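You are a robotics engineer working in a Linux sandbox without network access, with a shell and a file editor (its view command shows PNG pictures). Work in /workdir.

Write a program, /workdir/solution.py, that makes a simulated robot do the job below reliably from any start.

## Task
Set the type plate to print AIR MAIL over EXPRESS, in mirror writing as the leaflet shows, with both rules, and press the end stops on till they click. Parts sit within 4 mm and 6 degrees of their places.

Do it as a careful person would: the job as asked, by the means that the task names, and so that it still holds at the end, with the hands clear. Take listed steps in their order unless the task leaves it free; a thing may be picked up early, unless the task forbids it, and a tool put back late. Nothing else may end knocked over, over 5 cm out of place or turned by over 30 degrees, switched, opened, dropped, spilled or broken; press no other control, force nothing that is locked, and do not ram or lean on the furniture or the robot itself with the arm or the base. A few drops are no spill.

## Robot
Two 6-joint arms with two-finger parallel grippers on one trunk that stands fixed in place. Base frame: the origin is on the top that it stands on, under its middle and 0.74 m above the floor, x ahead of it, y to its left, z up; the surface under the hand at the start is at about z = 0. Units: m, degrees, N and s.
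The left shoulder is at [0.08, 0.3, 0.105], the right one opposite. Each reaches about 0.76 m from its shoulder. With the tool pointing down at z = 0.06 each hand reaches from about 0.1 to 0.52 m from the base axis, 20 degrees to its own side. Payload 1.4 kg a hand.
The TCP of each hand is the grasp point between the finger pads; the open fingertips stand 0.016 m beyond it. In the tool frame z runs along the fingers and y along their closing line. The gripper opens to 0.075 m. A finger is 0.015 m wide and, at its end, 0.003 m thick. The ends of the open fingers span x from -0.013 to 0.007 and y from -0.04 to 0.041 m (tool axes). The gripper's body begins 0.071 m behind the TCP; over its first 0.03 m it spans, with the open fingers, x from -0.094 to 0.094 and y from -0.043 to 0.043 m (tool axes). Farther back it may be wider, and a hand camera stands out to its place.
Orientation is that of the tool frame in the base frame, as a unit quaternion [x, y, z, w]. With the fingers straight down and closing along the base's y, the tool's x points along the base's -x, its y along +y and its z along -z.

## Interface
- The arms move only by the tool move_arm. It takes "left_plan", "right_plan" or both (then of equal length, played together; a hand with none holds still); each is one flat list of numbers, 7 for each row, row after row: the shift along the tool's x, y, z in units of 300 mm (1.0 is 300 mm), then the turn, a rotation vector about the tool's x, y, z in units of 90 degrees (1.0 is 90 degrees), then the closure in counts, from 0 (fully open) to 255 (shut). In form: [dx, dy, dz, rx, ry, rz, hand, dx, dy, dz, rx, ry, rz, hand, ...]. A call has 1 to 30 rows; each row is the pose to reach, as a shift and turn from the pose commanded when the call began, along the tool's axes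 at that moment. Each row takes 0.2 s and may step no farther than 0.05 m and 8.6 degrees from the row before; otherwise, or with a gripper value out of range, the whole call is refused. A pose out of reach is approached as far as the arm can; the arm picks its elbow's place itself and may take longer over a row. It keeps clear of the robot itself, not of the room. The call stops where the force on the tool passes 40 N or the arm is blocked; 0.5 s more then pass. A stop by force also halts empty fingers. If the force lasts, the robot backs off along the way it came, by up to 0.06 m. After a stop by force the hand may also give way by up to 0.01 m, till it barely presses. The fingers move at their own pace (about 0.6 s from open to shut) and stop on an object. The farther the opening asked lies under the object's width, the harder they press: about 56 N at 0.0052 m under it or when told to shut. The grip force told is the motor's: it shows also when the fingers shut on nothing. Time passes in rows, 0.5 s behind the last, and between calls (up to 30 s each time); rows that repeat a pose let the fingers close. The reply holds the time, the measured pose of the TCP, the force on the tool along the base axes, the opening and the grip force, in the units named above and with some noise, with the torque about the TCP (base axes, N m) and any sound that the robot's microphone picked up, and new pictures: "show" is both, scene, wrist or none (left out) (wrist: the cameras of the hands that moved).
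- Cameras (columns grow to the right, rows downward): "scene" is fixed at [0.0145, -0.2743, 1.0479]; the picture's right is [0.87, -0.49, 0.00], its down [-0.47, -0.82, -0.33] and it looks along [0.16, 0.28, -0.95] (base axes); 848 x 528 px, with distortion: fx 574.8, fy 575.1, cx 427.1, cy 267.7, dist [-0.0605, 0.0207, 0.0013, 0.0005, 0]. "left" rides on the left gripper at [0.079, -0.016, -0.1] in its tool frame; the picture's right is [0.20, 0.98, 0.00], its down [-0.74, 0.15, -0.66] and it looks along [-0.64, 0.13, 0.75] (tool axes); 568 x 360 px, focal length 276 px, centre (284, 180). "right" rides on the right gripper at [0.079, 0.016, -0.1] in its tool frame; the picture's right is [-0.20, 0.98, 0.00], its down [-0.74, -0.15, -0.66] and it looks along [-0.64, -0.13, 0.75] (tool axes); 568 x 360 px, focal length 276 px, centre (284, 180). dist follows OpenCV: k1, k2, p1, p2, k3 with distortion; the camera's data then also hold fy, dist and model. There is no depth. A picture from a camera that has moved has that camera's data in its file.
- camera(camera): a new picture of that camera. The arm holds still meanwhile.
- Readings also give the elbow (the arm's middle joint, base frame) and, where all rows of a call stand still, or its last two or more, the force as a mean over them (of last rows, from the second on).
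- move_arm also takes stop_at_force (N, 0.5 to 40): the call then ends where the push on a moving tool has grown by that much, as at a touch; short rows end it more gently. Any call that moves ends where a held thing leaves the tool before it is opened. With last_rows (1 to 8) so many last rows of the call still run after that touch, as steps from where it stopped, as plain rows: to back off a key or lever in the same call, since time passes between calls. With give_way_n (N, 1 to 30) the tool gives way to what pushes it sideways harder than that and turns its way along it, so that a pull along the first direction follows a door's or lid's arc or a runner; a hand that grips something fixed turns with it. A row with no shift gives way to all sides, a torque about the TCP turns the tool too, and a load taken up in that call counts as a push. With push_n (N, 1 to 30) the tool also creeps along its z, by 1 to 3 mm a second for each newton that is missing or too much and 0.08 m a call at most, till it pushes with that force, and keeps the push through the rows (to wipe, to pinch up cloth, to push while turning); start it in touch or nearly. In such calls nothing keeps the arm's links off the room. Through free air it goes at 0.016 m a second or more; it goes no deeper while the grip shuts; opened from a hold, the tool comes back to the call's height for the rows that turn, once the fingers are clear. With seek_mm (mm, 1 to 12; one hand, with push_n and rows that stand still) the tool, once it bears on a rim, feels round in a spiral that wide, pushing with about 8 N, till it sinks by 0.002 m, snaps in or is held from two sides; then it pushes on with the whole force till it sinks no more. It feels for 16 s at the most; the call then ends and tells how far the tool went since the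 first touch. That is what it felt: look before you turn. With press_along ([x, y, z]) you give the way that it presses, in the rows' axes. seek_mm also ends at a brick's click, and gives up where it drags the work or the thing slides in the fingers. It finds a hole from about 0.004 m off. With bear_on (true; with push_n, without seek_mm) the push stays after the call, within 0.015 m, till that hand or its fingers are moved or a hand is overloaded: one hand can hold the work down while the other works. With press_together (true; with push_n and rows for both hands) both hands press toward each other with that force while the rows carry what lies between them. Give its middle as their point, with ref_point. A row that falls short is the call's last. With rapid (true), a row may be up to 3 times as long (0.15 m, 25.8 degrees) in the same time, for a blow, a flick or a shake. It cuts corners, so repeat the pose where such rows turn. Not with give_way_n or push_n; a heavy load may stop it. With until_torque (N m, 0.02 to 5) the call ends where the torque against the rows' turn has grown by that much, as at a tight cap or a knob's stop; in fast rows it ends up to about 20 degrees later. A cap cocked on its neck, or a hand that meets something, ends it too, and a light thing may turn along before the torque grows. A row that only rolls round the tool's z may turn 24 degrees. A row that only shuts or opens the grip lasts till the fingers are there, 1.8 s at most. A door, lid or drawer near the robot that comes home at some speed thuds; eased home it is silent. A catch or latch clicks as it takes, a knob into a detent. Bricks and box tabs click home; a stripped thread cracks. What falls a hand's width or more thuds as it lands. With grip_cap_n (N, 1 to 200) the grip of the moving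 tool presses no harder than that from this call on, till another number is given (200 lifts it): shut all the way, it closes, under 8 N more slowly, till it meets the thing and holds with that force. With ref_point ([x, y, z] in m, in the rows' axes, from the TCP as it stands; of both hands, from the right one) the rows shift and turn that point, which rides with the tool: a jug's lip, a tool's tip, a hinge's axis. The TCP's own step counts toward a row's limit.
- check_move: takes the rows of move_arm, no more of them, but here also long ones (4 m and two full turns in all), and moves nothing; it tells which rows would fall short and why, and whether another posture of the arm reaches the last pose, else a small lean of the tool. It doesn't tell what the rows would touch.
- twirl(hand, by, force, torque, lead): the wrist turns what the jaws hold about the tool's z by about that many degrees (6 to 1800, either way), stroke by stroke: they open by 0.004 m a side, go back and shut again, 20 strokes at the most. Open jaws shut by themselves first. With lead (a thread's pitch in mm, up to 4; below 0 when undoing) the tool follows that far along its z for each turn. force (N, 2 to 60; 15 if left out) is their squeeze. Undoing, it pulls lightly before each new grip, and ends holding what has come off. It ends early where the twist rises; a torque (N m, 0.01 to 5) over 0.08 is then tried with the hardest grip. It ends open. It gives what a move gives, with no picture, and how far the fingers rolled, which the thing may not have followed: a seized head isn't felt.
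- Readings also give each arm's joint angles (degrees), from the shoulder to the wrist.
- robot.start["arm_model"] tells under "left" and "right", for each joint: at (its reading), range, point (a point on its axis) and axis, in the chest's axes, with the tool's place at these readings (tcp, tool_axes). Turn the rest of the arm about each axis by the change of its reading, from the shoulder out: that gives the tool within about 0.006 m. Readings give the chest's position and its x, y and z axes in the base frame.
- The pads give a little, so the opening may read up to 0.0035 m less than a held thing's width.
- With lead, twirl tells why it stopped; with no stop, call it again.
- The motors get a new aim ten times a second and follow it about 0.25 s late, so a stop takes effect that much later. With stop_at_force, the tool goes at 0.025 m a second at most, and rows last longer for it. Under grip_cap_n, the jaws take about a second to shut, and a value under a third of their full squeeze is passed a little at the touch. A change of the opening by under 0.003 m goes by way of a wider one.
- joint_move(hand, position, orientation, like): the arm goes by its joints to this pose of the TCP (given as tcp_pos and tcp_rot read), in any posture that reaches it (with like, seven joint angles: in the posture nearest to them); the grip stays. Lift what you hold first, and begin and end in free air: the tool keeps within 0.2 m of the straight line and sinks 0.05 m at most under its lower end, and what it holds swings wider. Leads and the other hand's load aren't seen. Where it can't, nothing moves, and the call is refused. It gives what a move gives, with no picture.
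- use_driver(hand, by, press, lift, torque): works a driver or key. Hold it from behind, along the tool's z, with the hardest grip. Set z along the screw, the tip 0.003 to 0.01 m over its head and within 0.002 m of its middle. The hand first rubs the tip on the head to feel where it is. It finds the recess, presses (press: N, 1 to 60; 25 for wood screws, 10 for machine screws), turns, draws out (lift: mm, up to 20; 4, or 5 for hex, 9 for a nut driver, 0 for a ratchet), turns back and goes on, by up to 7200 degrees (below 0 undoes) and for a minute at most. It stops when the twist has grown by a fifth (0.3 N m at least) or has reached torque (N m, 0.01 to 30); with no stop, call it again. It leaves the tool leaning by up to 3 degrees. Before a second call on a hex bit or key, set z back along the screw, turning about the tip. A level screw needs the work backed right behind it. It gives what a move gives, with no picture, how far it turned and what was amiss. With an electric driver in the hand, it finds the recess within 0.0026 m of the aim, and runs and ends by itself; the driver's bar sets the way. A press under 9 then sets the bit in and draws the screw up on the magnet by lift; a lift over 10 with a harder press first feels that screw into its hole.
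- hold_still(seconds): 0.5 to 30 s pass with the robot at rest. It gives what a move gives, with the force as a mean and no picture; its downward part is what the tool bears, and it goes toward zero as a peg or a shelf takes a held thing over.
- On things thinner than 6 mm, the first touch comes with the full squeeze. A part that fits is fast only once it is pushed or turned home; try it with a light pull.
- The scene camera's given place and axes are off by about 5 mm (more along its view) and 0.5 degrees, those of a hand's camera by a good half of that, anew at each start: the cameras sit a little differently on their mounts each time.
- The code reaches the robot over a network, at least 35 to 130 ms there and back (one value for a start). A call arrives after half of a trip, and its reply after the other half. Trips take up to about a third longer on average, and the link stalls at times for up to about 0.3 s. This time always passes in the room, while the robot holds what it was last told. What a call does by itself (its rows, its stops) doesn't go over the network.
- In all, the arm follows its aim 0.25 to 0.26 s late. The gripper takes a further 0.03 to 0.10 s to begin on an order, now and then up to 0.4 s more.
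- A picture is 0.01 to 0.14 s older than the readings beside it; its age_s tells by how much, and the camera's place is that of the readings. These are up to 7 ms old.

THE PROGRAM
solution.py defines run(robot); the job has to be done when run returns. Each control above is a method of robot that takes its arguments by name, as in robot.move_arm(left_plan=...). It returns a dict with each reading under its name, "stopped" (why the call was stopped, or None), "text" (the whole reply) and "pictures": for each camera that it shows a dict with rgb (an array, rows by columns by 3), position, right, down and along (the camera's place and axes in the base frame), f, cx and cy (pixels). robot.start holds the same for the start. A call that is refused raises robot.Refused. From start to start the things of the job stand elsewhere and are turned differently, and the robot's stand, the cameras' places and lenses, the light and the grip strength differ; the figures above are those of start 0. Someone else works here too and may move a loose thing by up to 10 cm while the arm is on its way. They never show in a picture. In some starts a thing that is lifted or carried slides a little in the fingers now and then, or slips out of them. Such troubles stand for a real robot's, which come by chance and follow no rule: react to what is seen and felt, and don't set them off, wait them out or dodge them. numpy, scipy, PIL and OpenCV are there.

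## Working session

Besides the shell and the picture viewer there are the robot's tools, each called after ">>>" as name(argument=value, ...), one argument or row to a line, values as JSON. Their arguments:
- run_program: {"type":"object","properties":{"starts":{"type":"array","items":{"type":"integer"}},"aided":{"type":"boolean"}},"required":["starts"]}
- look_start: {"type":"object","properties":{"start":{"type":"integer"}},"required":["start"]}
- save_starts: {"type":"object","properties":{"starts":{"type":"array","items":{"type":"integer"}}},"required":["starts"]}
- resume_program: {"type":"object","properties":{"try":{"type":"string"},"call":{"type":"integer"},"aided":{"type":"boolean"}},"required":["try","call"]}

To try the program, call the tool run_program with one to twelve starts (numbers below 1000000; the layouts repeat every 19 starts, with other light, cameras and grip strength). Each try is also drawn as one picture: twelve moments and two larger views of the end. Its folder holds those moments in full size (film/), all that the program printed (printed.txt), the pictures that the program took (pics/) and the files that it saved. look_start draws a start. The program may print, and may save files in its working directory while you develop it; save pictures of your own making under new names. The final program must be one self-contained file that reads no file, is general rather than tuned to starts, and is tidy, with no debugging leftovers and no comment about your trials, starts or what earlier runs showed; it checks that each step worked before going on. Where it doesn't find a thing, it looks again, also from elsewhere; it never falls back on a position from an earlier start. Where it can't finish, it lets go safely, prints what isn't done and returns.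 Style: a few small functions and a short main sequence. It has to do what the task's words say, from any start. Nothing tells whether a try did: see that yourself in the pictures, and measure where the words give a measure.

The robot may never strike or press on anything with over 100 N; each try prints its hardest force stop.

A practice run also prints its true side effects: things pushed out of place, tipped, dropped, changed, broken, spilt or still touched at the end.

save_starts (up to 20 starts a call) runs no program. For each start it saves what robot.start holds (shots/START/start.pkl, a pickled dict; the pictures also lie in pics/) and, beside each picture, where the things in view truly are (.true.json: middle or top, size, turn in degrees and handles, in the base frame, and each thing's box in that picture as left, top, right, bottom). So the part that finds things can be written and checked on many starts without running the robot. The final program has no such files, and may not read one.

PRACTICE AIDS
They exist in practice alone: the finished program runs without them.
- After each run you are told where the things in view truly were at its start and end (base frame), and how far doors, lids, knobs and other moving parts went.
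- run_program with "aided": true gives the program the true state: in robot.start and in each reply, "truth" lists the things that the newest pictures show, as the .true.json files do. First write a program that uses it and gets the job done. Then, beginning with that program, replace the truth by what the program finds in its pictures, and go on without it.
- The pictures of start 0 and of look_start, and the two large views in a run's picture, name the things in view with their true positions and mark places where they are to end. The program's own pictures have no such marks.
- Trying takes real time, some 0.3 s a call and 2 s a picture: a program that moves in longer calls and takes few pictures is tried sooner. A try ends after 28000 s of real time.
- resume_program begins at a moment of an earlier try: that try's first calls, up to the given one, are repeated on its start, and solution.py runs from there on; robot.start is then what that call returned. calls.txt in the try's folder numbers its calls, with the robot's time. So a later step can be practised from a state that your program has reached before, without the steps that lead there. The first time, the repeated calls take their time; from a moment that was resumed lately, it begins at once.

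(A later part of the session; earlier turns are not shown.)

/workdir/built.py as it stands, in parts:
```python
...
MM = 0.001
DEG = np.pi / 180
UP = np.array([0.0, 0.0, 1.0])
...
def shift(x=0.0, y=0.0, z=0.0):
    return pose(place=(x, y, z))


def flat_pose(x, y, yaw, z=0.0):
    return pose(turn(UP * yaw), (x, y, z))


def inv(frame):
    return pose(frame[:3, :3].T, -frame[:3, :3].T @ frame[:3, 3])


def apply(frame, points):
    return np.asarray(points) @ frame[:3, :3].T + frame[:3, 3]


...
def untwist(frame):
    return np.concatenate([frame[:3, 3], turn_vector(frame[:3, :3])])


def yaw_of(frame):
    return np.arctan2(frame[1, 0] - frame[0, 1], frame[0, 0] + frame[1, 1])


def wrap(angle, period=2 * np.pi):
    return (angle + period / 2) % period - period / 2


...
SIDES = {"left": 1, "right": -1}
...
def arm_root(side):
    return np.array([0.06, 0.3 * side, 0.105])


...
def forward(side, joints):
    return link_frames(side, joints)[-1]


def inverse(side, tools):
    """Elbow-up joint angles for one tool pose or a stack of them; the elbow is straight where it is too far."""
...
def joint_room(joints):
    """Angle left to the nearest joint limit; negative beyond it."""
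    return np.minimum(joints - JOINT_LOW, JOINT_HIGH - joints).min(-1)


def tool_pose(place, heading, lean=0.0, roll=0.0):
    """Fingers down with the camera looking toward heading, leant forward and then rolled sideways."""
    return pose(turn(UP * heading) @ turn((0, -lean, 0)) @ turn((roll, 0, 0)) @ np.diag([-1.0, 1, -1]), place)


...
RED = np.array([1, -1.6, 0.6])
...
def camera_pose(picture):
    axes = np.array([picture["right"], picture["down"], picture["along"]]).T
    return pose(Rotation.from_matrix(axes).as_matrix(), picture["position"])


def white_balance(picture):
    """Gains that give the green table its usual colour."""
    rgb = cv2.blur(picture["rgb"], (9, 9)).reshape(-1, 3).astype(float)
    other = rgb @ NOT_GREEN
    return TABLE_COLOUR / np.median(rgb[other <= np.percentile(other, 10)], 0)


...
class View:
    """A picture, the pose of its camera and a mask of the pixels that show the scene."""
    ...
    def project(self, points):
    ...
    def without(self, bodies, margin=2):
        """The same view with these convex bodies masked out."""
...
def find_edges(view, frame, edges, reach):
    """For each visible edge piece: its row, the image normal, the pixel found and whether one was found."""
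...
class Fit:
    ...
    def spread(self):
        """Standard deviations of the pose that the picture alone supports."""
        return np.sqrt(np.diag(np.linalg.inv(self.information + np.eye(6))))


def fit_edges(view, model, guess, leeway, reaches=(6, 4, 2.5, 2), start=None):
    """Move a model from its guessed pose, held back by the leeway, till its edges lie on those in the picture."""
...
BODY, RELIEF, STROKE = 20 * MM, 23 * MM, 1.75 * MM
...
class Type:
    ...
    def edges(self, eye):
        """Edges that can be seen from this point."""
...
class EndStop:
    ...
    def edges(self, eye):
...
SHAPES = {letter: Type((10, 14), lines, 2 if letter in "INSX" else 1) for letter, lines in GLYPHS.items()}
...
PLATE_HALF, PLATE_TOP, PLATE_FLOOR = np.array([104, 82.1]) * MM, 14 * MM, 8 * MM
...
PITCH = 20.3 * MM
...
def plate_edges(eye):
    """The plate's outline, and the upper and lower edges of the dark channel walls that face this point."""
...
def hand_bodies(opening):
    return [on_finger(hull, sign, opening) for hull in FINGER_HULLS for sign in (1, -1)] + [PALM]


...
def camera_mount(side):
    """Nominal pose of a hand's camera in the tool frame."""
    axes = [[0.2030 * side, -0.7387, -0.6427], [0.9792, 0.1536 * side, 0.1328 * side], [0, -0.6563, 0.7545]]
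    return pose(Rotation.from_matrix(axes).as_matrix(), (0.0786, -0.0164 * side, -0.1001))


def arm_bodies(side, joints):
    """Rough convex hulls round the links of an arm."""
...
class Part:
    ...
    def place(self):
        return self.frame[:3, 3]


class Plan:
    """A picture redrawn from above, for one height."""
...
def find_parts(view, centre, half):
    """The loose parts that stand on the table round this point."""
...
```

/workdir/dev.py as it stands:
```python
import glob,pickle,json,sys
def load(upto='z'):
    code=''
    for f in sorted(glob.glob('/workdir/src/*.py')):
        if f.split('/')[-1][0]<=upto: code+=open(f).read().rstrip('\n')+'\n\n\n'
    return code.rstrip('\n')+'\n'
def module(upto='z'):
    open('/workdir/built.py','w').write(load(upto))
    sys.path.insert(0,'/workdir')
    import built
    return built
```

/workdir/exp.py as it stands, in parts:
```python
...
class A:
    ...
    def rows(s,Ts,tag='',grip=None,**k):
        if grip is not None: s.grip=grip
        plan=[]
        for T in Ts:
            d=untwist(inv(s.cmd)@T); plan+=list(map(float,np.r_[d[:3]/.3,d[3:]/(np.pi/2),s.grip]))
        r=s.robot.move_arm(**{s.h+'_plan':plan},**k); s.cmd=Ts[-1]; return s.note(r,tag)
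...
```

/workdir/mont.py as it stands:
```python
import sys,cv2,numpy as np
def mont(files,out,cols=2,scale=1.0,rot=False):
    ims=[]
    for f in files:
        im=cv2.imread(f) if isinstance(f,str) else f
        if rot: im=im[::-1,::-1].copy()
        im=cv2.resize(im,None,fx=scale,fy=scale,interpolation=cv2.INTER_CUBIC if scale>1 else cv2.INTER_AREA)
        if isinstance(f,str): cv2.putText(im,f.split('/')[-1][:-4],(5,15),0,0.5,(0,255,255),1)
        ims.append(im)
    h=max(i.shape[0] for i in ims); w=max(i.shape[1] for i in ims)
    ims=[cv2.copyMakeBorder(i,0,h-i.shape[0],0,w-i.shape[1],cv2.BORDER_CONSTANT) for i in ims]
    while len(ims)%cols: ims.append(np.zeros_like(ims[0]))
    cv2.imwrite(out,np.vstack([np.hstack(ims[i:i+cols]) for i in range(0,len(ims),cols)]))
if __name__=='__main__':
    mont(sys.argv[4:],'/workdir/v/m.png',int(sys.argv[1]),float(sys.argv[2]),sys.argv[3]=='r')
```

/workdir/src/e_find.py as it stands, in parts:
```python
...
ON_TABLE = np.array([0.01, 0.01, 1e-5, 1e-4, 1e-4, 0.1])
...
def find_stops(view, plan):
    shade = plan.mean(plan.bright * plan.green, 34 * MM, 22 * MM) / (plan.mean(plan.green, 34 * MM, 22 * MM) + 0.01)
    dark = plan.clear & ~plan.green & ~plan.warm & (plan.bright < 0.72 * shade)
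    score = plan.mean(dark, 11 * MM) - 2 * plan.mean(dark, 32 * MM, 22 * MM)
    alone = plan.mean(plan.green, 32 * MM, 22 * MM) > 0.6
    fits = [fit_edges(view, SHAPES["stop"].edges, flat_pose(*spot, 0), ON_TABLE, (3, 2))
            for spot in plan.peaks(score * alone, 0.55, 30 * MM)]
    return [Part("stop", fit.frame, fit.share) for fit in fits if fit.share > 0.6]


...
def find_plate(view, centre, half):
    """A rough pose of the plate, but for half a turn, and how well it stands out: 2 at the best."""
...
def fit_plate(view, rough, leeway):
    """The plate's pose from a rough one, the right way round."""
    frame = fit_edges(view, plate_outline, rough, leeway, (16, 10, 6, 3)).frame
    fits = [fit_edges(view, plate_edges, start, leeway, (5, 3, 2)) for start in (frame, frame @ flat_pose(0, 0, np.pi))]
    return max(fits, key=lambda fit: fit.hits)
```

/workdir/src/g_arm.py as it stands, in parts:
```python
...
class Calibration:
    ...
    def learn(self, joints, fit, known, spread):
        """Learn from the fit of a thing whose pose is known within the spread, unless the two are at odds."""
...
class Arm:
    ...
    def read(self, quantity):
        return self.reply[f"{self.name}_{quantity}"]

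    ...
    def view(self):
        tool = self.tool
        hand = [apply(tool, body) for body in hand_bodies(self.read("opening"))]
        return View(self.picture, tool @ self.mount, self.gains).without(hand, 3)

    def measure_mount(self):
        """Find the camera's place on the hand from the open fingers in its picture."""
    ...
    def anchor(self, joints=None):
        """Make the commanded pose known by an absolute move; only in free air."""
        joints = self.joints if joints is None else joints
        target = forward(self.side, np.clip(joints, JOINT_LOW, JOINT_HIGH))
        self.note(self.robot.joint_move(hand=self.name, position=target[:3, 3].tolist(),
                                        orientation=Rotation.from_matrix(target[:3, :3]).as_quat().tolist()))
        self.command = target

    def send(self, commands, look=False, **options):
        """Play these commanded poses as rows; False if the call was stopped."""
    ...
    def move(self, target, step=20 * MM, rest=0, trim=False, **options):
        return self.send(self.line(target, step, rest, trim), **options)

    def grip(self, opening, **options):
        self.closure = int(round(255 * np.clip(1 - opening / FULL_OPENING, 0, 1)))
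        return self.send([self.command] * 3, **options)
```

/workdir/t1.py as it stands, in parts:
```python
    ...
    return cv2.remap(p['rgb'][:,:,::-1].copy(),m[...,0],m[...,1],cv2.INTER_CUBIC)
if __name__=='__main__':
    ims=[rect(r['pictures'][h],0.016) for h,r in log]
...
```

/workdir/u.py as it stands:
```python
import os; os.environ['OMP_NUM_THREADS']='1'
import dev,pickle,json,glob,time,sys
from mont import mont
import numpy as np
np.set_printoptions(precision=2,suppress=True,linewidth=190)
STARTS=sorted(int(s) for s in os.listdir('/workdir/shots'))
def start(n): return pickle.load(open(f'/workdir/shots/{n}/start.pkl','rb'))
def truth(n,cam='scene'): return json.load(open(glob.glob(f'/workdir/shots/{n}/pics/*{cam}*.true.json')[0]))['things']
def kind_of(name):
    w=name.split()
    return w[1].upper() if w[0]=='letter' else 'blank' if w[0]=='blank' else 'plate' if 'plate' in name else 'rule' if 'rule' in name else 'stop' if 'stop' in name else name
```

```bash
cd /workdir && cat >> u.py <<'E'
def joints(s,h):
    j=np.radians(s[h+'_joint angles'])[[0,1,3,4,5,6]]; sd=1 if h=='left' else -1
    return np.array([-sd*j[0],j[1],j[2]-np.pi/2,j[3],sd*(j[4]-np.pi/2),-sd*j[5]])
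def bgr(rgb): return np.uint8(np.clip(rgb,0,255))[...,::-1].copy()
E
cat > t16.py <<'E'
from u import *
dev.module('e')
from built import *
ims=[]
for n in (5,1000,8,10,3,9):
    s=start(n); p=s['pictures']['scene']; t=time.time()
    v=View(p,camera_pose(p),white_balance(p)).without(sum([arm_bodies(SIDES[h],joints(s,h)) for h in SIDES],[]))
    plan = Plan(v, (0.35,0), .55, 1.5 * MM, RELIEF)
    red = np.float32(plan.rgb @ RED / (plan.bright + 20))
    ridge = plan.warm & (red > 0.1) & (red - cv2.GaussianBlur(red, (0, 0), 3) > 0.06)
    im=bgr(plan.rgb); im[~plan.clear]//=2; im[ridge]=(255,0,255)
    for q in find_parts(v,(0.35,0),.55):
        if q.kind in('rule','stop'): cv2.circle(im,tuple(np.int32((q.place[:2]-plan.origin)/plan.step).tolist()),14,(0,255,255),1)
    ims.append(np.rot90(im[:,170:560]).copy())
mont(ims,'v/m.png',2,1)
E
python3 t16.py
```

```text
(no output)
```

View /workdir/v/m.png

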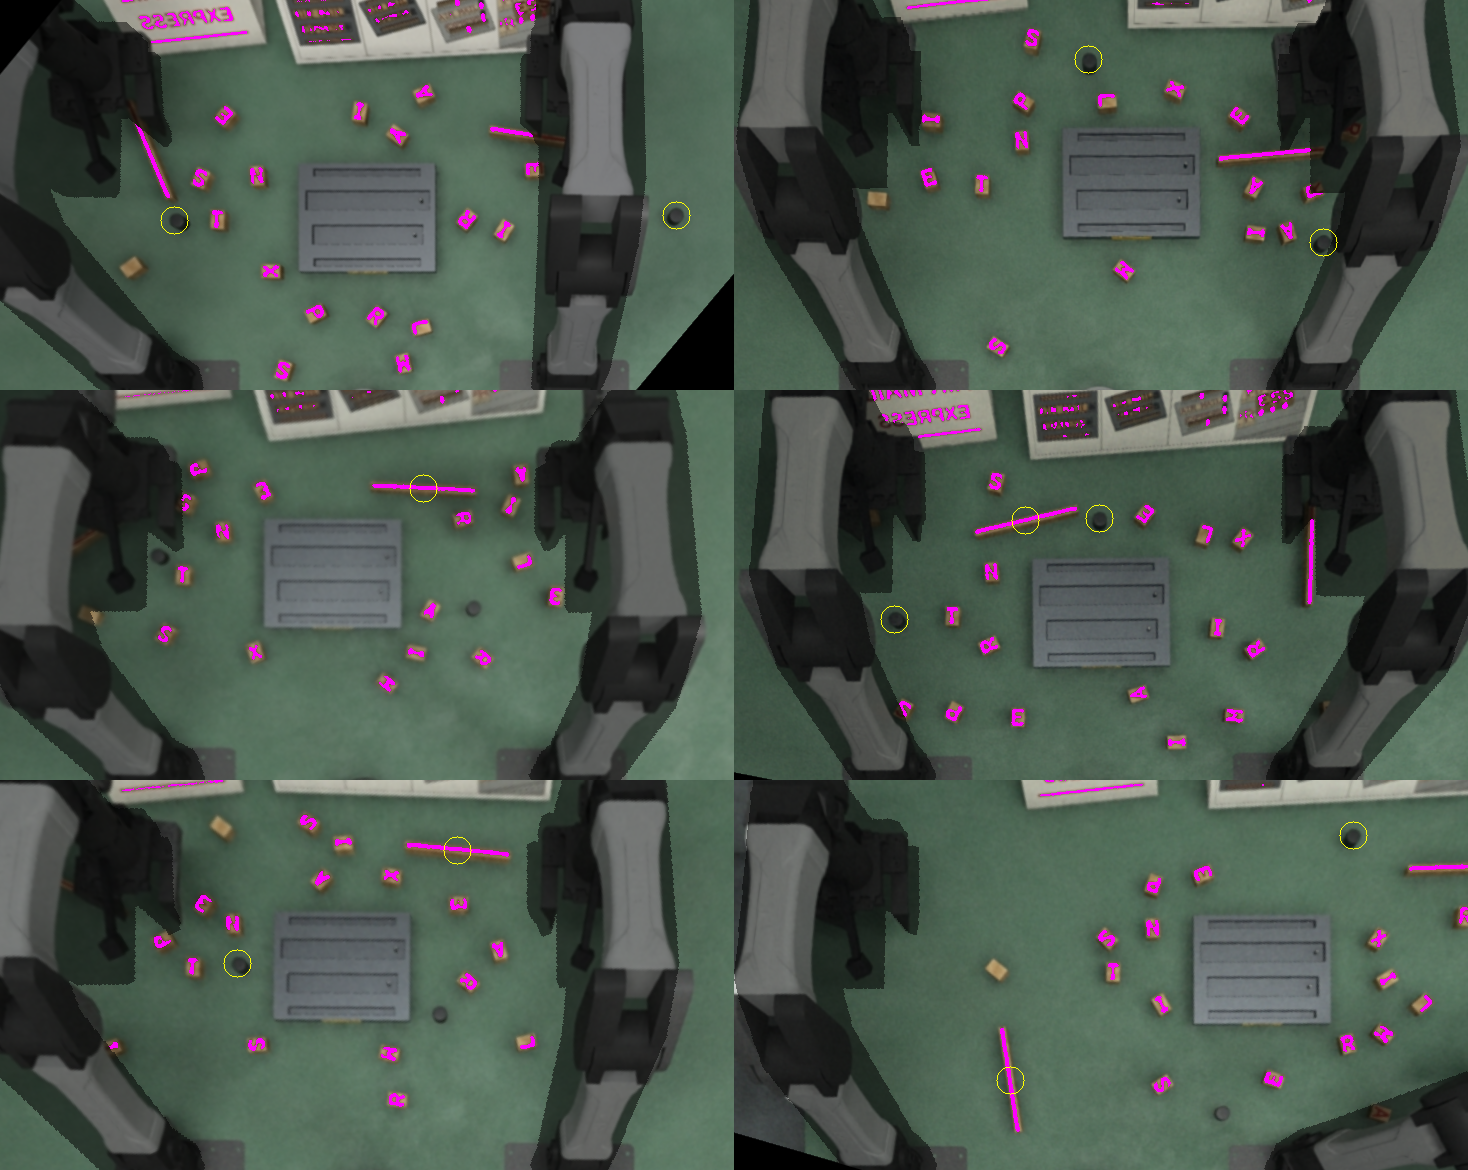

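```bash
cd /workdir && sed -i 's/plan.bright < 0.72 \* shade/plan.bright < 0.95 * shade/' src/e_find.py && cat > exp2.py <<'E'
import sys,os; os.environ['OMP_NUM_THREADS']='1'; sys.path.insert(0,'/workdir')
import dev; exec(dev.load('g'))
import pickle
np.set_printoptions(precision=2,suppress=True,linewidth=190)
U=np.r_[[1/MM]*3,[1/DEG]*3]
PAD=np.array([[7,0,-20],[7,0,16],[-5.5,0,16],[-37.4,0,-20]])*MM
def grip_pose(heading,lean,low=11*MM,along=0.):
    tool=tool_pose((0,0,0),0,lean); o=apply(tool,PAD); z=low-o[:,2].min()
    pts=np.vstack([np.linspace(a,b,40) for a,b in zip(o,o[1:])]); x=pts[pts[:,2]+z<=BODY,0]
    return flat_pose(along,0,heading)@shift(-(x.min()+x.max())/2,0,z)@tool
def raised(T,h): return shift(z=h)@T
def travel(arm,T,look=True):
    a=inverse(arm.side,arm.command); b=arm.calibration.joints(T); za=arm.command[2,3]; zb=forward(arm.side,b)[2,3]
    n=int(np.abs(b-a).max()/(3.5*DEG))+2; rows=[]
    for k in range(1,n+1):
        F=forward(arm.side,a+(b-a)*k/n); F[2,3]=max(F[2,3],za+(zb-za)*k/n); rows.append(F)
    return arm.send(rows+[rows[-1]]*2,look=look)
class Exp:
    def __init__(s,robot):
        s.robot=robot; s.arms={h:Arm(robot,h) for h in SIDES}; s.set=[]; s.log=[]
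        for a in s.arms.values(): print('mount',a.measure_mount(),untwist(inv(camera_mount(a.side))@a.mount)*U); a.anchor(); s.park(a)
        p=robot.camera(camera='scene')['pictures']['scene']
        v=View(p,camera_pose(p),white_balance(p)).without(sum([arm_bodies(a.side,a.joints) for a in s.arms.values()],[]))
        s.parts=find_parts(v,(0.35,0),0.6); s.plate=fit_plate(v,find_plate(v,(0.35,0),.5)[0],ON_TABLE).frame
        print([(q.kind,q.place[:2].round(2).tolist(),round(yaw_of(q.frame)/DEG)) for q in s.parts])
    def park(s,a):
        r=arm_root(a.side); h=a.side*70*DEG
        travel(a,tool_pose(r*[1,1,0]+[.2*np.cos(h),.2*np.sin(h),.14],h),look=False)
    def save(s,tag,a,**k): s.log.append(dict(tag=tag,h=a.name,pic=a.picture,tool=a.tool,mount=a.mount,gains=a.gains,plate=s.plate,opening=a.read('opening'),set=list(s.set),**k)); pickle.dump(s.log,open('log.pkl','wb'))
    def calibrate(s,a):
        d=s.plate[:3,3]-arm_root(a.side); h=np.arctan2(d[1],d[0])
        for k,(dh,lean,back,z) in enumerate([(0,0,.03,.1),(.6,.2,.03,.08),(-.6,.1,.0,.07)]):
            travel(a,tool_pose(s.plate[:3,3]-back*np.array([np.cos(h+dh),np.sin(h+dh),0])+UP*z,h+dh,lean))
            if k==0:
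                v=a.view(); F,sc=find_plate(v,s.plate[:3,3],.2); f=fit_plate(v,F,[.02]*3+[.1]*3)
                if abs(wrap(yaw_of(f.frame)-yaw_of(s.plate)))>1.5: s.plate=s.plate@flat_pose(0,0,np.pi)
                print('first',sc,f.hits,f.share,untwist(inv(s.plate)@f.frame)*U,a.calibration.learn(a.joints,f,s.plate,[.3*MM]*3+[.1*DEG]*3))
            s.see_plate(a,True); s.save('cal',a)
    def see_plate(s,a,say=False,held=None):
        v=a.view().without([apply(F,SHAPES[k].hull) for k,F in s.set]+([held] if held is not None else []),2)
        f=fit_edges(v,plate_edges,s.plate,[.004]*3+[.02]*3,(7,5,3,2)); rel=inv(a.tool)@f.frame
        ok=a.calibration.learn(a.joints,f,s.plate,[.3*MM]*3+[.1*DEG]*3)
        if say or not ok: print('  plate',f.hits,round(f.share,2),untwist(inv(s.plate)@f.frame)*U,ok,'sd',f.spread()*U)
        return a.tool@rel
    def see_part(s,a,q):
        v=a.view(); c=[p for p in find_parts(v,q.place,.13 if q.kind=='rule' else .06) if p.kind==q.kind]
        if not c: print('  not found',q.kind); return False
        p=min(c,key=lambda p:np.linalg.norm(p.place-q.place))
        if abs(wrap(yaw_of(p.frame)-yaw_of(q.frame)))>1.5 and SHAPES[q.kind].turns==2: p.frame=p.frame@flat_pose(0,0,np.pi)
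        f=fit_edges(v,SHAPES[q.kind].edges,p.frame,[.005]*3+[.05]*3,(4,3,2)); g=fit_edges(v,SHAPES[q.kind].edges,p.frame,ON_TABLE,(4,3,2))
        print('  part',q.kind,round(p.score,2),f.hits,round(f.share,2),untwist(inv(g.frame)@f.frame)*U,'sd',f.spread()*U,'map',untwist(inv(q.frame)@g.frame)[[0,1,5]]*U[[0,1,5]])
        q.frame=g.frame if q.kind!='stop' else flat_pose(*g.frame[:2,3],yaw_of(q.frame)); return True
    def in_hand(s,a,kind,H):
        v=a.view(); T=a.tool; f=fit_edges(v,SHAPES[kind].edges,T@H,[.003,.001,.003,.01,.05,.01],(5,3,2)); s.fit=f
        return inv(T)@f.frame
    def pick(s,a,q,g,width=28*MM):
        a.grip(width+22*MM); travel(a,raised(q.frame@g,.05)); s.save('hover',a,frame=q.frame,kind=q.kind)
        if not s.see_part(a,q): return
        a.move(raised(q.frame@g,.015),rest=2,look=True); s.see_part(a,q); s.save('near',a,frame=q.frame,kind=q.kind)
        a.move(q.frame@g,step=8*MM,rest=1,trim=True); print('  at grip',untwist(inv(q.frame)@a.tool@inv(g))*U)
        a.grip(0,look=True); H=s.in_hand(a,q.kind,inv(g)); print('  shut',a.read('opening'),a.read('grip_force'),untwist(g@H)*U,s.fit.hits,round(s.fit.share,2),s.fit.spread()*U,a.read('wrist_force'))
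        a.move(raised(q.frame@g,.05),rest=2,look=True); H=s.in_hand(a,q.kind,H); print('  lifted',untwist(g@H)*U,s.fit.hits); s.save('lifted',a,H=H,kind=q.kind)
        return H
    def measure(s,a,kind,H,slot):
        H=s.in_hand(a,kind,H); P=s.see_plate(a,held=apply(a.tool@H,SHAPES[kind].hull)); return H,P,untwist(inv(P@slot)@a.tool@H)
    def servo(s,a,kind,H,slot,n=5,tol=.3*MM):
        travel(a,raised(s.plate@slot@inv(H),.045)); H,P,e=s.measure(a,kind,H,slot); s.save('over',a,H=H,kind=kind)
        mouth=slot@shift(z=8.5*MM); a.move(raised(P@mouth@inv(H),6*MM),rest=2,look=True); H,P,e=s.measure(a,kind,H,mouth)
        for k in range(n):
            a.move(P@mouth@inv(H),rest=2,look=True,trim=True); H,P,e=s.measure(a,kind,H,mouth); print('  mouth',e*U,'lag',(inverse(a.side,a.command)-a.joints)/DEG)
            if abs(e[1])<tol and abs(e[5])<.5*DEG and abs(e[0])<1*MM: break
        s.save('mouth',a,H=H,kind=kind); return H,P
    def best(s,a,q,goal,leans=(15,25,5,35),low=11*MM,along=0):
        for lean in leans:
            for h in (0,np.pi):
                for sym in range(SHAPES[q.kind].turns):
                    g=grip_pose(h,lean*DEG,low,along if h==0 else -along); G=goal@flat_pose(0,0,sym*2*np.pi/SHAPES[q.kind].turns)
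                    for spin in range(12 if q.kind=='stop' else 1):
                        F=q.frame@flat_pose(0,0,spin*np.pi/6)
                        if q.kind=='stop' and sym%6: continue
                        if joint_room(a.calibration.joints(np.array([F@g,raised(F@g,.05),s.plate@G@g,raised(s.plate@G@g,.05)]))).min()>(4 if q.kind!='stop' else 10)*DEG: q.frame=F; return g,G
E
cat > solution.py <<'E'
exec(open('/workdir/exp2.py').read())
def run(robot):
    s=Exp(robot); a=s.arms['left']; s.calibrate(a); k=0
    for q in s.parts:
        if q.kind in('rule','stop') or k>=4: continue
        slot=shift(92.5*MM-PITCH*(k*2+.5)-3*MM,26*MM,PLATE_FLOOR); b=s.best(a,q,slot)
        if not b: continue
        g,slot=b; print(q.kind,q.place); H=s.pick(a,q,g)
        if H is None: continue
        H,P=s.servo(a,q.kind,H,slot)
        for z in (5,2,-1,-4):
            ok=a.move(P@slot@shift(z=z*MM)@inv(H),step=2*MM,rest=2,look=True,trim=z==5) if z==5 else a.send([shift(z=-1.5*MM*j)@a.command for j in (1,2,2,2)],look=True)
            H2,P,e=s.measure(a,q.kind,H,slot); print('  down',z,ok,e*U,'slip',untwist(inv(H)@H2)*U,a.read('wrist_force'),a.read('torque')); s.save('down',a,H=H2,kind=q.kind)
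        a.grip(38*MM,look=True); s.save('open',a,H=H2,kind=q.kind); a.move(raised(a.tool,.05),look=True); s.save('up',a,H=H2,kind=q.kind)
        s.set.append((q.kind,s.plate@slot)); k+=1
E
```

```text
(no output)
```

>>> run_program(
  starts=[0],
)

```text
start 0: the program ran to its end; ended at 152 s after 81 calls; force stops 0; side effects: ty spare1 was pushed out of place; ty spare0 was pushed out of place; picture: runs/008_start0/film.png
truly, at the start (base frame, m): type plate middle [0.31, 0.0, 0.011], turned -90.0 degrees; letter a type block middle [0.433, 0.103, 0.012], turned -48.0 degrees; letter i type block middle [0.332, -0.412, 0.012], turned 22.0 degrees; letter r type block middle [0.269, 0.234, 0.012], turned -133.0 degrees; blank type block middle [0.427, -0.328, 0.01], turned 73.0 degrees; letter m type block middle [0.19, 0.047, 0.012], turned 34.0 degrees; letter a type block middle [0.419, 0.274, 0.012], turned -14.0 degrees; letter i type block middle [0.467, 0.351, 0.012], turned -58.0 degrees; letter l type block middle [0.232, 0.163, 0.012], turned -139.0 degrees; letter e type block middle [0.382, -0.359, 0.012], turned -10.0 degrees; letter x type block middle [0.453, 0.017, 0.012], turned 150.0 degrees; letter p type block middle [0.173, -0.117, 0.012], turned 129.0 degrees; letter r type block middle [0.255, 0.359, 0.012], turned -62.0 degrees; letter e type block middle [0.501, -0.072, 0.012], turned 25.0 degrees; letter s type block middle [0.225, -0.23, 0.012], turned 123.0 degrees; letter s type block middle [0.397, -0.23, 0.012], turned 25.0 degrees
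truly, at the end (base frame, m): type plate middle [0.31, 0.0, 0.011], turned -90.0 degrees; letter a type block middle [0.433, 0.103, 0.012], turned -48.0 degrees; letter i type block middle [0.332, -0.412, 0.012], turned 22.0 degrees; letter r type block middle [0.269, 0.234, 0.012], turned -133.0 degrees; blank type block middle [0.427, -0.328, 0.01], turned 73.0 degrees; letter m type block middle [0.19, 0.047, 0.012], turned 34.0 degrees; letter i type block middle [0.467, 0.351, 0.012], turned -58.0 degrees; letter l type block middle [0.232, 0.163, 0.012], turned -139.0 degrees; letter e type block middle [0.382, -0.359, 0.012], turned -10.0 degrees; letter x type block middle [0.336, 0.043, 0.021], turned 91.0 degrees; letter p type block middle [0.173, -0.117, 0.012], turned 129.0 degrees; letter r type block middle [0.255, 0.359, 0.012], turned -62.0 degrees; letter e type block middle [0.501, -0.072, 0.012], turned 25.0 degrees; letter s type block middle [0.336, -0.078, 0.021], turned 90.0 degrees; letter s type block middle [0.397, -0.23, 0.012], turned 25.0 degrees; type rule middle [0.379, 0.176, 0.012], turned -13.0 degrees
4 0.15 0.53 1.74 1.11 1.75] [0.1, -0.5, 0.0]
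  lifted [ 0.27  0.27 -0.63  0.12 -2.66  0.24] 10
  mouth [ 0.43  0.72 -0.13  0.36 -0.86  0.02] lag [ 0.22  0.47  0.03 -0.25 -0.31  0.17]
  mouth [ 2.51  1.21 -2.28  0.27 -1.07 -0.13] lag [ 0.39  0.03  0.38 -0.57 -0.41  0.27]
  mouth [ 2.85  1.18 -2.52  0.19 -1.71 -0.18] lag [ 0.32 -0.22  0.26 -0.76 -0.36 -0.02]
  mouth [-0.21  1.2  -1.82  0.05 -2.75  0.  ] lag [ 0.34 -0.16 -0.04 -0.62 -0.38  0.17]
  mouth [ 2.91  0.33  1.71  0.14 -1.64  0.16] lag [ 0.34 -0.12  0.11 -0.67 -0.37  0.18]
  down 5 True [-1.42  1.32  9.03  0.5  -0.3  -0.36] slip [-0.28 -0.3  -0.05  0.   -0.68 -0.08] [-0.9, 0.0, 1.0] [0.04, 0.02, 0.04]
  down 2 True [-1.56  1.7   8.84  0.8  -0.01 -0.33] slip [ 0.18 -0.1   0.03  0.19 -0.76 -0.01] [-1.0, 0.6, 2.2] [0.0, 0.04, -0.02]
  down -1 True [-3.85  1.39  3.17  0.74  0.08 -0.34] slip [-1.75 -0.68 -0.2   0.01 -0.7  -0.06] [-0.6, -1.1, 1.0] [-0.02, 0.04, -0.01]
  down -4 True [-4.01  1.47  2.02  0.76  0.13 -0.33] slip [-1.28 -0.63 -0.17  0.04 -0.64 -0.05] [-0.2, 0.8, 2.5] [0.03, 0.03, 0.03]
X [0.45 0.02 0.  ]
  part X 0.95 59 1.0 [-3.29 -0.25 -3.21 -0.13  2.13 -0.37] sd [0.48 0.14 0.78 0.53 0.58 0.53] map [ 2.78 -2.62  0.55]
  part X 0.95 49 0.83 [-4.18 -0.22 -2.74 -0.16  2.81 -0.72] sd [0.49 0.13 0.6  0.52 0.63 0.6 ] map [0.85 0.05 0.28]
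  at grip [-1.65 -0.24  2.54  0.18  0.18  0.05]
  shut 0.0268 55.6 [-3.14 -0.07 -5.07 -0.23  2.98 -0.03] 29 0.76 [0.65 0.23 0.79 1.06 0.79 1.3 ] [-0.2, -0.5, -0.6]
  lifted [-3.5  -0.1  -5.42 -0.31  3.29  0.04] 26
  mouth [ 0.48  0.86 -1.85  0.08 -0.28 -0.27] lag [-0.05  0.31 -0.03 -0.14 -0.01  0.08]
  mouth [ 0.46  0.96 -1.84  0.07 -0.28 -0.26] lag [ 0.09  0.16 -0.25 -0.04 -0.15 -0.01]
  mouth [-1.09  0.72 -0.12  0.3  -0.16 -0.31] lag [ 0.06 -0.07  0.08 -0.28  0.03 -0.18]
  mouth [-1.51  0.39 -0.82  0.15  0.11 -0.04] lag [ 0.19 -0.28  0.24 -0.27  0.04  0.04]
  mouth [-0.92  0.17 -0.37  0.1   0.2  -0.1 ] lag [ 0.14 -0.44  0.34 -0.2   0.22  0.03]
  down 5 True [ 0.65  0.37  6.28  0.19  0.21 -0.03] slip [-0.04 -0.   -0.    0.04  0.06 -0.04] [-0.1, 0.3, -0.1] [0.03, 0.02, -0.05]
  down 2 True [ 0.25  0.29  3.54  0.26 -0.11 -0.02] slip [-0.27 -0.06 -0.37  0.19 -0.3  -0.02] [0.7, -1.1, 0.0] [0.02, 0.0, 0.0]
  down -1 True [ 0.59  0.28  0.72  0.08  0.1  -0.01] slip [-0.64 -0.06 -0.64  0.12 -0.08 -0.04] [-0.2, -0.8, -0.5] [-0.06, 0.03, -0.02]
  down -4 True [ 0.53  0.23 -0.09  0.11  0.08  0.01] slip [-0.78 -0.11 -0.76  0.12 -0.08 -0.02] [-0.5, 0.2, 0.0] [0.0, 0.0, -0.03]
```

```bash
cd /workdir && head -c 7000 runs/008_start0/printed.txt; cat > show.py <<'E'
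from u import *
dev.module('g')
from built import *
def draw(v,F,E,im,S,reach=2):
    e,n,t,f=find_edges(v,F,E,reach); p=v.project(apply(F,e[:,:3]))
    for a,b,nn,ff in zip(p,t,n,f): cv2.circle(im,tuple(np.round((a+.5)*S-.5).astype(int).tolist()),1,(0,255,0) if ff and abs((a-b)@nn)<.9 else (255,0,255),-1)
def ov(e,S=2,crop=None,plate=True,marks=True):
    T=e['tool']; v=View(e['pic'],T@e['mount'],e['gains']).without([apply(T,b) for b in hand_bodies(e['opening'])],3)
    im=cv2.resize(bgr(e['pic']['rgb']*e['gains']*1.2),None,fx=S,fy=S,interpolation=cv2.INTER_CUBIC)
    if marks:
        cs,_=cv2.findContours(np.uint8(cv2.resize(v.clear,None,fx=S,fy=S)<.5),0,1); cv2.drawContours(im,cs,-1,(255,200,0),1)
        F=T@e['H'] if 'H' in e else e.get('frame')
        if F is not None: draw(v,F,SHAPES[e['kind']].edges(apply(inv(F),v.camera[:3,3])),im,S); v=v.without([apply(F,SHAPES[e['kind']].hull)])
        if plate: v=v.without([apply(F,SHAPES[k].hull) for k,F in e['set']]); draw(v,e['plate'],plate_edges(apply(inv(e['plate']),v.camera[:3,3])),im,S)
    if crop: x0,y0,x1,y1=crop; im=im[int(y0*S):int(y1*S),int(x0*S):int(x1*S)].copy()
    cv2.putText(im,e['tag'],(5,15),0,.5,(0,255,255),1); return im
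if __name__=='__main__':
    L=pickle.load(open(glob.glob(f'runs/{sys.argv[1]}*/log.pkl')[0],'rb'))
    if len(sys.argv)==2: print([(i,e['tag'],e.get('kind')) for i,e in enumerate(L)])
    else: mont([ov(L[int(i)],float(sys.argv[3]),eval(sys.argv[4])) for i in sys.argv[5:]],'v/m.png',int(sys.argv[2]))
E
python3 show.py 008; python3 show.py 008 3 2.6 "(190,70,390,250)" 4 5 7 11 14 15 16 18 22
```

```text
mount True [ 1.73 -0.53 -2.36  0.14 -0.01 -0.06]
mount True [-2.35 -0.45 -3.16  0.05  0.    0.06]
[('rule', [0.44, -0.18], -86), ('rule', [0.37, 0.18], -15), ('I', [0.33, -0.41], 25), ('E', [0.38, -0.36], -10), ('blank', [0.42, -0.32], 70), ('S', [0.22, -0.23], 125), ('S', [0.39, -0.23], 25), ('T', [0.3, -0.22], -85), ('N', [0.36, -0.16], 85), ('P', [0.17, -0.11], 130), ('E', [0.49, -0.07], 25), ('X', [0.45, 0.02], 150), ('M', [0.18, 0.05], 35), ('A', [0.43, 0.11], -50), ('L', [0.23, 0.17], -140), ('R', [0.26, 0.24], -130), ('A', [0.41, 0.28], -15), ('I', [0.46, 0.36], 125), ('R', [0.25, 0.36], -60), ('stop', [0.21, -0.36], 0), ('stop', [0.1, 0.12], 0)]
first 1.5633068 121 0.9918032786885246 [ 6.32  2.76 -0.02 -0.24 -0.36 -0.96] True
  plate 121 0.99 [ 0.01 -0.01  0.   -0.01  0.   -0.  ] True sd [0.12 0.13 0.26 0.17 0.17 0.11]
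  plate 144 1.0 [ 0.71 -0.99  0.24 -0.2   0.25 -0.  ] True sd [0.11 0.09 0.1  0.08 0.14 0.09]
  plate 90 1.0 [ 0.63 -0.79  0.73 -0.2  -0.13 -0.05] True sd [0.42 0.08 0.13 0.17 0.19 0.11]
S [ 0.22 -0.23  0.  ]
  part S 0.95 54 0.84 [-1.95 -0.08 -0.48  0.36  2.73 -0.57] sd [0.57 0.14 0.57 0.43 0.62 0.67] map [ 0.1  -1.55 -1.5 ]
  part S 0.89 52 0.83 [-3.11 -0.15 -0.93  0.65  3.07 -1.86] sd [0.59 0.14 0.39 0.42 0.69 0.74] map [-0.06 -1.92  0.56]
  at grip [-0.16 -0.94  0.99 -0.08  0.41 -0.24]
  shut 0.0268 56.5 [-3.45  0.02 -2.63  0.49  2.68 -0.05] 29 0.72 [0.86 0.17 0.43 0.66 0.96 1.53] [-0.9, 2.0, 0.3]
  lifted [-2.96 -0.04 -2.17  0.77  3.91 -0.16] 27
  mouth [-1.02 -0.84  1.42 -0.17 -0.32  0.01] lag [ 0.15  0.25  0.01 -0.03 -0.34  0.32]
  mouth [-0.05  1.   -2.35  0.09 -0.02 -0.32] lag [ 0.23  0.01 -0.09 -0.03 -0.31  0.07]
  mouth [ 1.12  0.98 -2.47  0.57 -0.05 -0.02] lag [ 0.14 -0.14 -0.33  0.06 -0.07  0.19]
  mouth [ 1.01 -0.13 -0.75  0.47  0.24 -0.06] lag [ 0.06 -0.31 -0.21 -0.08  0.16  0.15]
  mouth [ 1.34 -1.33 -0.84  0.04 -0.07 -0.16] lag [-0.02 -0.38 -0.29 -0.05  0.1  -0.02]
  down 5 True [-0.32 -1.01  7.99  0.01  0.15 -0.47] slip [-0.07  0.03 -0.02  0.17  0.08 -0.18] [0.8, 0.4, 1.2] [-0.01, 0.0, 0.01]
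  down 2 True [-0.98 -1.65  7.21 -0.17  0.44 -0.43] slip [ 0.08 -0.01  0.07  0.17  0.21 -0.14] [0.7, -0.7, 0.2] [0.04, 0.0, 0.01]
  down -1 True [-1.69 -2.03  6.12 -0.47  0.37 -0.39] slip [-0.04 -0.02 -0.01  0.03 -0.06 -0.08] [-0.1, -0.1, 1.3] [0.02, 0.03, -0.03]
  down -4 True [-1.6  -1.61  4.98 -0.36  0.91 -0.39] slip [ 0.2  -0.05  0.24  0.12  0.41 -0.09] [0.3, 0.7, 0.0] [0.0, 0.01, 0.0]
T [ 0.3  -0.22  0.  ]
  part T 0.96 49 0.94 [ 4.55  0.47 -2.64 -0.71 -2.19 -2.51] sd [0.67 0.15 0.6  0.68 0.57 0.78] map [-2.53  1.57 -0.98]
  not found T
  at grip [-1.25 -0.1  -1.01  0.07 -0.09 -0.19]
  shut 0.0268 56.1 [ 5.09 -0.05 -0.8   0.2  -5.06 -0.29] 22 0.81 [0.85 0.15 0.53 1.13 1.07 1.54] [-0.6, 1.1, 1.0]
  lifted [ 5.46  0.04 -0.92  0.22 -5.05 -0.4 ] 18
  mouth [-0.66 -0.06 -1.06 -0.11  0.27 -0.01] lag [ 0.09  0.16  0.37 -0.32  0.01  0.47]
  down 5 True [-0.27  0.53  4.96  0.29  0.22 -0.36] slip [ 0.16  0.23 -0.07  0.2  -0.03 -0.02] [0.1, -0.2, 0.1] [-0.01, -0.01, 0.0]
  down 2 True [-0.17 -0.69  2.75 -0.03 -0.33 -0.32] slip [ 0.11 -0.27  0.1  -0.02 -0.44  0.13] [0.1, -0.5, -0.1] [0.0, 0.0, 0.03]
  down -1 True [-0.04 -0.28  0.03  0.16 -0.44 -0.39] slip [ 0.25 -0.02  0.07  0.1  -0.48  0.01] [0.8, -0.3, 0.5] [-0.01, 0.02, -0.02]
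  down -4 True [ 0.05 -0.26 -1.75 -0.16  0.33 -0.44] slip [ 0.18 -0.09 -0.11 -0.21  0.31 -0.03] [-1.0, 0.8, 2.0] [0.0, 0.04, 0.03]
N [ 0.36 -0.16  0.  ]
  part N 0.95 45 0.87 [-5.11 -0.8  -2.86 -0.95  3.05  1.6 ] sd [0.54 0.36 0.52 1.06 0.6  1.09] map [ 4.17 -1.64  0.94]
  not found N
  at grip [-0.38 -0.31  1.5  -0.11 -0.09 -0.1 ]
  shut 0.0268 55.6 [-1.01  0.33 -1.    0.08 -2.21  0.17] 12 0.33 [1.74 0.15 0.53 1.74 1.11 1.75] [0.1, -0.5, 0.0]
  lifted [ 0.27  0.27 -0.63  0.12 -2.66  0.24] 10
  mouth [ 0.43  0.72 -0.13  0.36 -0.86  0.02] lag [ 0.22  0.47  0.03 -0.25 -0.31  0.17]
  mouth [ 2.51  1.21 -2.28  0.27 -1.07 -0.13] lag [ 0.39  0.03  0.38 -0.57 -0.41  0.27]
  mouth [ 2.85  1.18 -2.52  0.19 -1.71 -0.18] lag [ 0.32 -0.22  0.26 -0.76 -0.36 -0.02]
  mouth [-0.21  1.2  -1.82  0.05 -2.75  0.  ] lag [ 0.34 -0.16 -0.04 -0.62 -0.38  0.17]
  mouth [ 2.91  0.33  1.71  0.14 -1.64  0.16] lag [ 0.34 -0.12  0.11 -0.67 -0.37  0.18]
  down 5 True [-1.42  1.32  9.03  0.5  -0.3  -0.36] slip [-0.28 -0.3  -0.05  0.   -0.68 -0.08] [-0.9, 0.0, 1.0] [0.04, 0.02, 0.04]
  down 2 True [-1.56  1.7   8.84  0.8  -0.01 -0.33] slip [ 0.18 -0.1   0.03  0.19 -0.76 -0.01] [-1.0, 0.6, 2.2] [0.0, 0.04, -0.02]
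  down -1 True [-3.85  1.39  3.17  0.74  0.08 -0.34] slip [-1.75 -0.68 -0.2   0.01 -0.7  -0.06] [-0.6, -1.1, 1.0] [-0.02, 0.04, -0.01]
  down -4 True [-4.01  1.47  2.02  0.76  0.13 -0.33] slip [-1.28 -0.63 -0.17  0.04 -0.64 -0.05] [-0.2, 0.8, 2.5] [0.03, 0.03, 0.03]
X [0.45 0.02 0.  ]
  part X 0.95 59 1.0 [-3.29 -0.25 -3.21 -0.13  2.13 -0.37] sd [0.48 0.14 0.78 0.53 0.58 0.53] map [ 2.78 -2.62  0.55]
  part X 0.95 49 0.83 [-4.18 -0.22 -2.74 -0.16  2.81 -0.72] sd [0.49 0.13 0.6  0.52 0.63 0.6 ] map [0.85 0.05 0.28]
  at grip [-1.65 -0.24  2.54  0.18  0.18  0.05]
  shut 0.0268 55.6 [-3.14 -0.07 -5.07 -0.23  2.98 -0.03] 29 0.76 [0.65 0.23 0.79 1.06 0.79 1.3 ] [-0.2, -0.5, -0.6]
  lifted [-3.5  -0.1  -5.42 -0.31  3.29  0.04] 26
  mouth [ 0.48  0.86 -1.85  0.08 -0.28 -0.27] lag [-0.05  0.31 -0.03 -0.14 -0.01  0.08]
  mouth [ 0.46  0.96 -1.84  0.07 -0.28 -0.26] lag [ 0.09  0.16 -0.25 -0.04 -0.15 -0.01]
  mouth [-1.09  0.72 -0.12  0.3  -0.16 -0.31] lag [ 0.06 -0.07  0.08 -0.28  0.03 -0.18]
  mouth [-1.51  0.39 -0.82  0.15  0.11 -0.04] lag [ 0.19 -0.28  0.24 -0.27  0.04  0.04]
  mouth [-0.92  0.17 -0.37  0.1   0.2  -0.1 ] lag [ 0.14 -0.44  0.34 -0.2   0.22  0.03]
  down 5 True [ 0.65  0.37  6.28  0.19  0.21 -0.03] slip [-0.04 -0.   -0.    0.04  0.06 -0.04] [-0.1, 0.3, -0.1] [0.03, 0.02, -0.05]
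  down 2 True [ 0.25  0.29  3.54  0.26 -0.11 -0.02] slip [-0.27 -0.06 -0.37  0.19 -0.3  -0.02] [0.7, -1.1, 0.0] [0.02, 0.0, 0.0]
  down -1 True [ 0.59  0.28  0.72  0.08  0.1  -0.01] slip [-0.64 -0.06 -0.64  0.12 -0.08 -0.04] [-0.2, -0.8, -0.5] [-0.06, 0.03, -0.02]
  down -4 True [ 0.53  0.23 -0.09  0.11  0.08  0.01] slip [-0.78 -0.11 -0.76  0.12 -0.08 -0.02] [-0.5, 0.2, 0.0] [0.0, 0.0, -0.03]
[(0, 'cal', None), (1, 'cal', None), (2, 'cal', None), (3, 'hover', 'S'), (4, 'near', 'S'), (5, 'lifted', 'S'), (6, 'over', 'S'), (7, 'mouth', 'S'), (8, 'down', 'S'), (9, 'down', 'S'), (10, 'down', 'S'), (11, 'down', 'S'), (12, 'open', 'S'), (13, 'up', 'S'), (14, 'hover', 'T'), (15, 'near', 'T'), (16, 'lifted', 'T'), (17, 'over', 'T'), (18, 'mouth', 'T'), (19, 'down', 'T'), (20, 'down', 'T'), (21, 'down', 'T'), (22, 'down', 'T'), (23, 'open', 'T'), (24, 'up', 'T'), (25, 'hover', 'N'), (26, 'near', 'N'), (27, 'lifted', 'N'), (28, 'over', 'N'), (29, 'mouth', 'N'), (30, 'down', 'N'), (31, 'down', 'N'), (32, 'down', 'N'), (33, 'down', 'N'), (34, 'open', 'N'), (35, 'up', 'N'), (36, 'hover', 'X'), (37, 'near', 'X'), (38, 'lifted', 'X'), (39, 'over', 'X'), (40, 'mouth', 'X'), (41, 'down', 'X'), (42, 'down', 'X'), (43, 'down', 'X'), (44, 'down', 'X'), (45, 'open', 'X'), (46, 'up', 'X')]
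```

View /workdir/v/m.png

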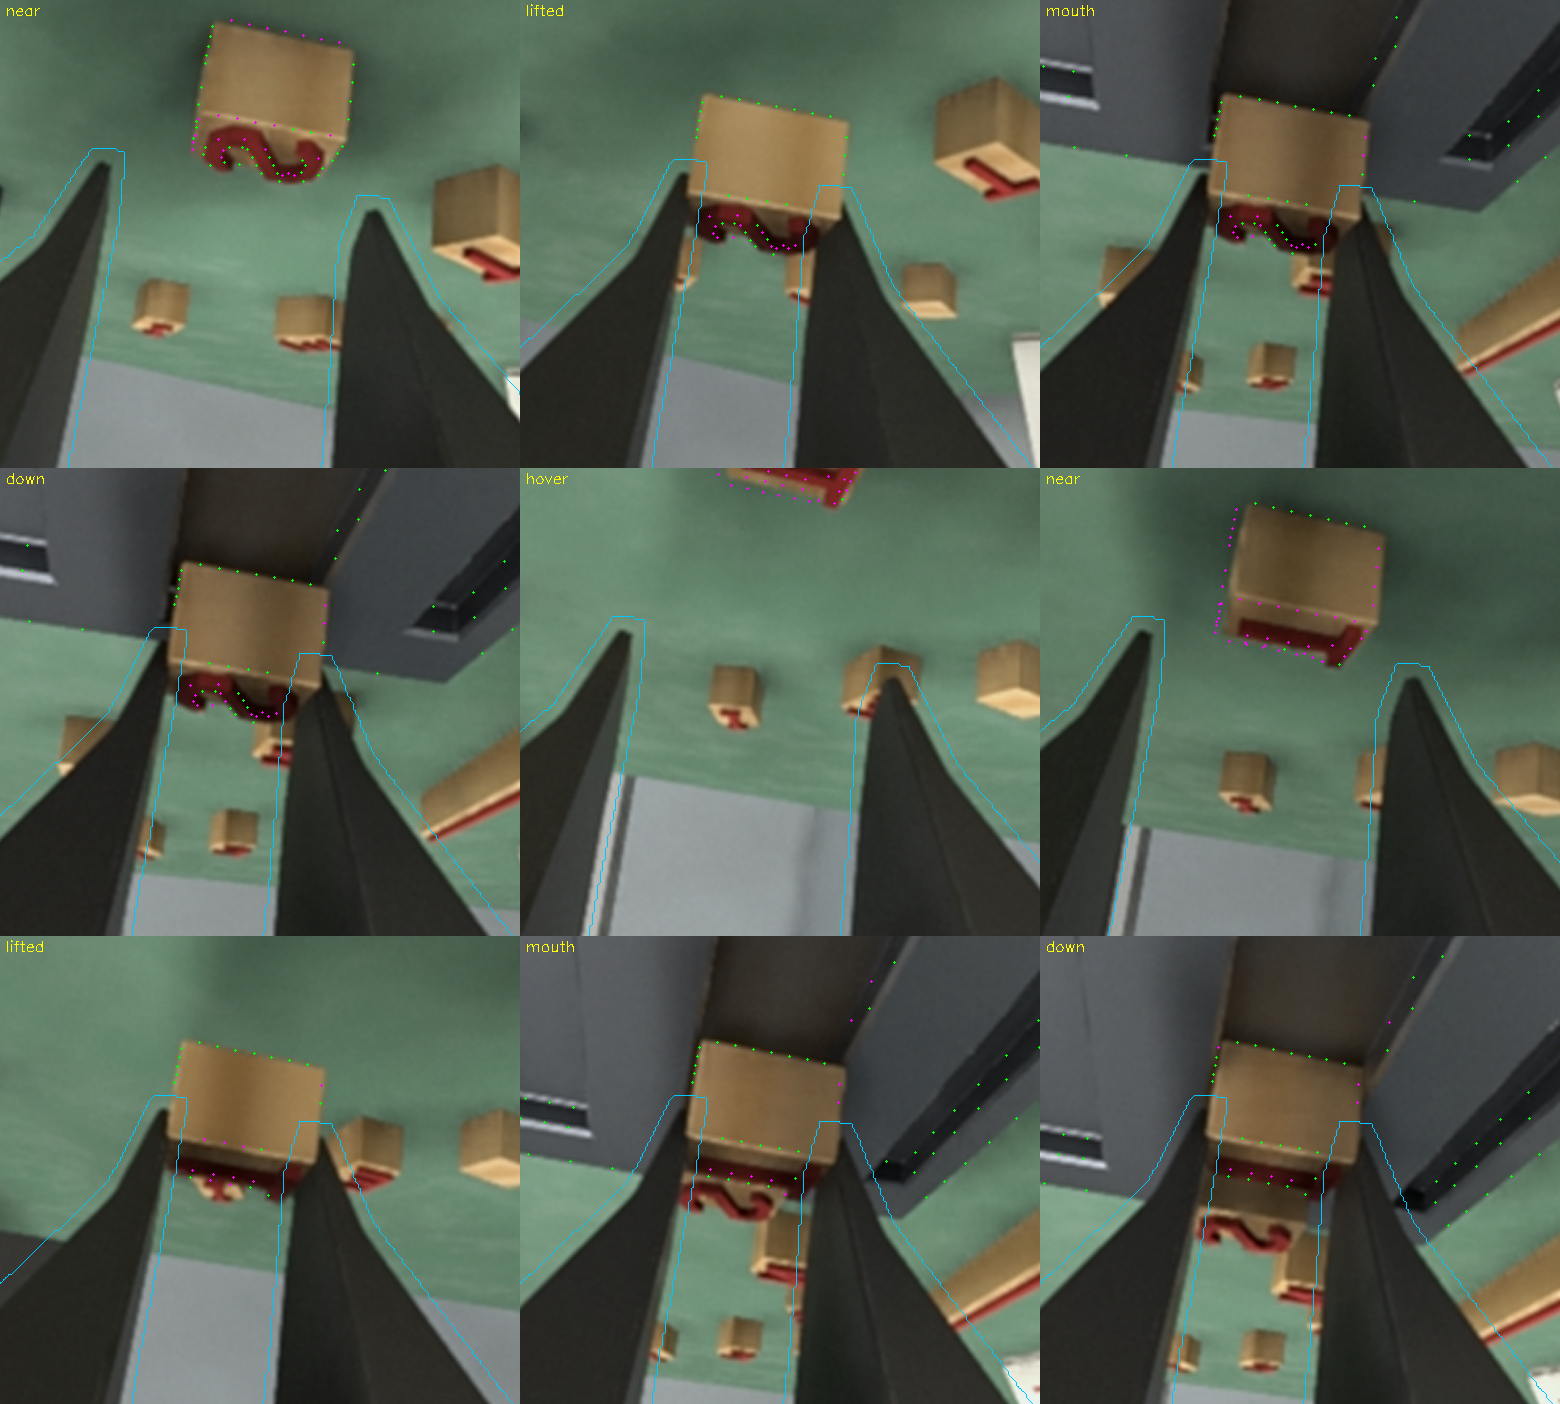

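```bash
cd /workdir && python3 - <<'E'
from show import *
L=pickle.load(open('runs/008_start0/log.pkl','rb'))
mont([ov(L[4],6,(250,65,350,155),marks=False),ov(L[37],6,(250,65,350,155),marks=False),ov(L[36],6,(260,10,360,100),marks=False),ov(L[38],6,(240,95,340,185),marks=False),ov(L[45],6,(240,95,340,185),marks=False),ov(L[46],6,(260,20,360,110),marks=False)],'v/m.png',3,.9)
E
```

```text
(no output)
```

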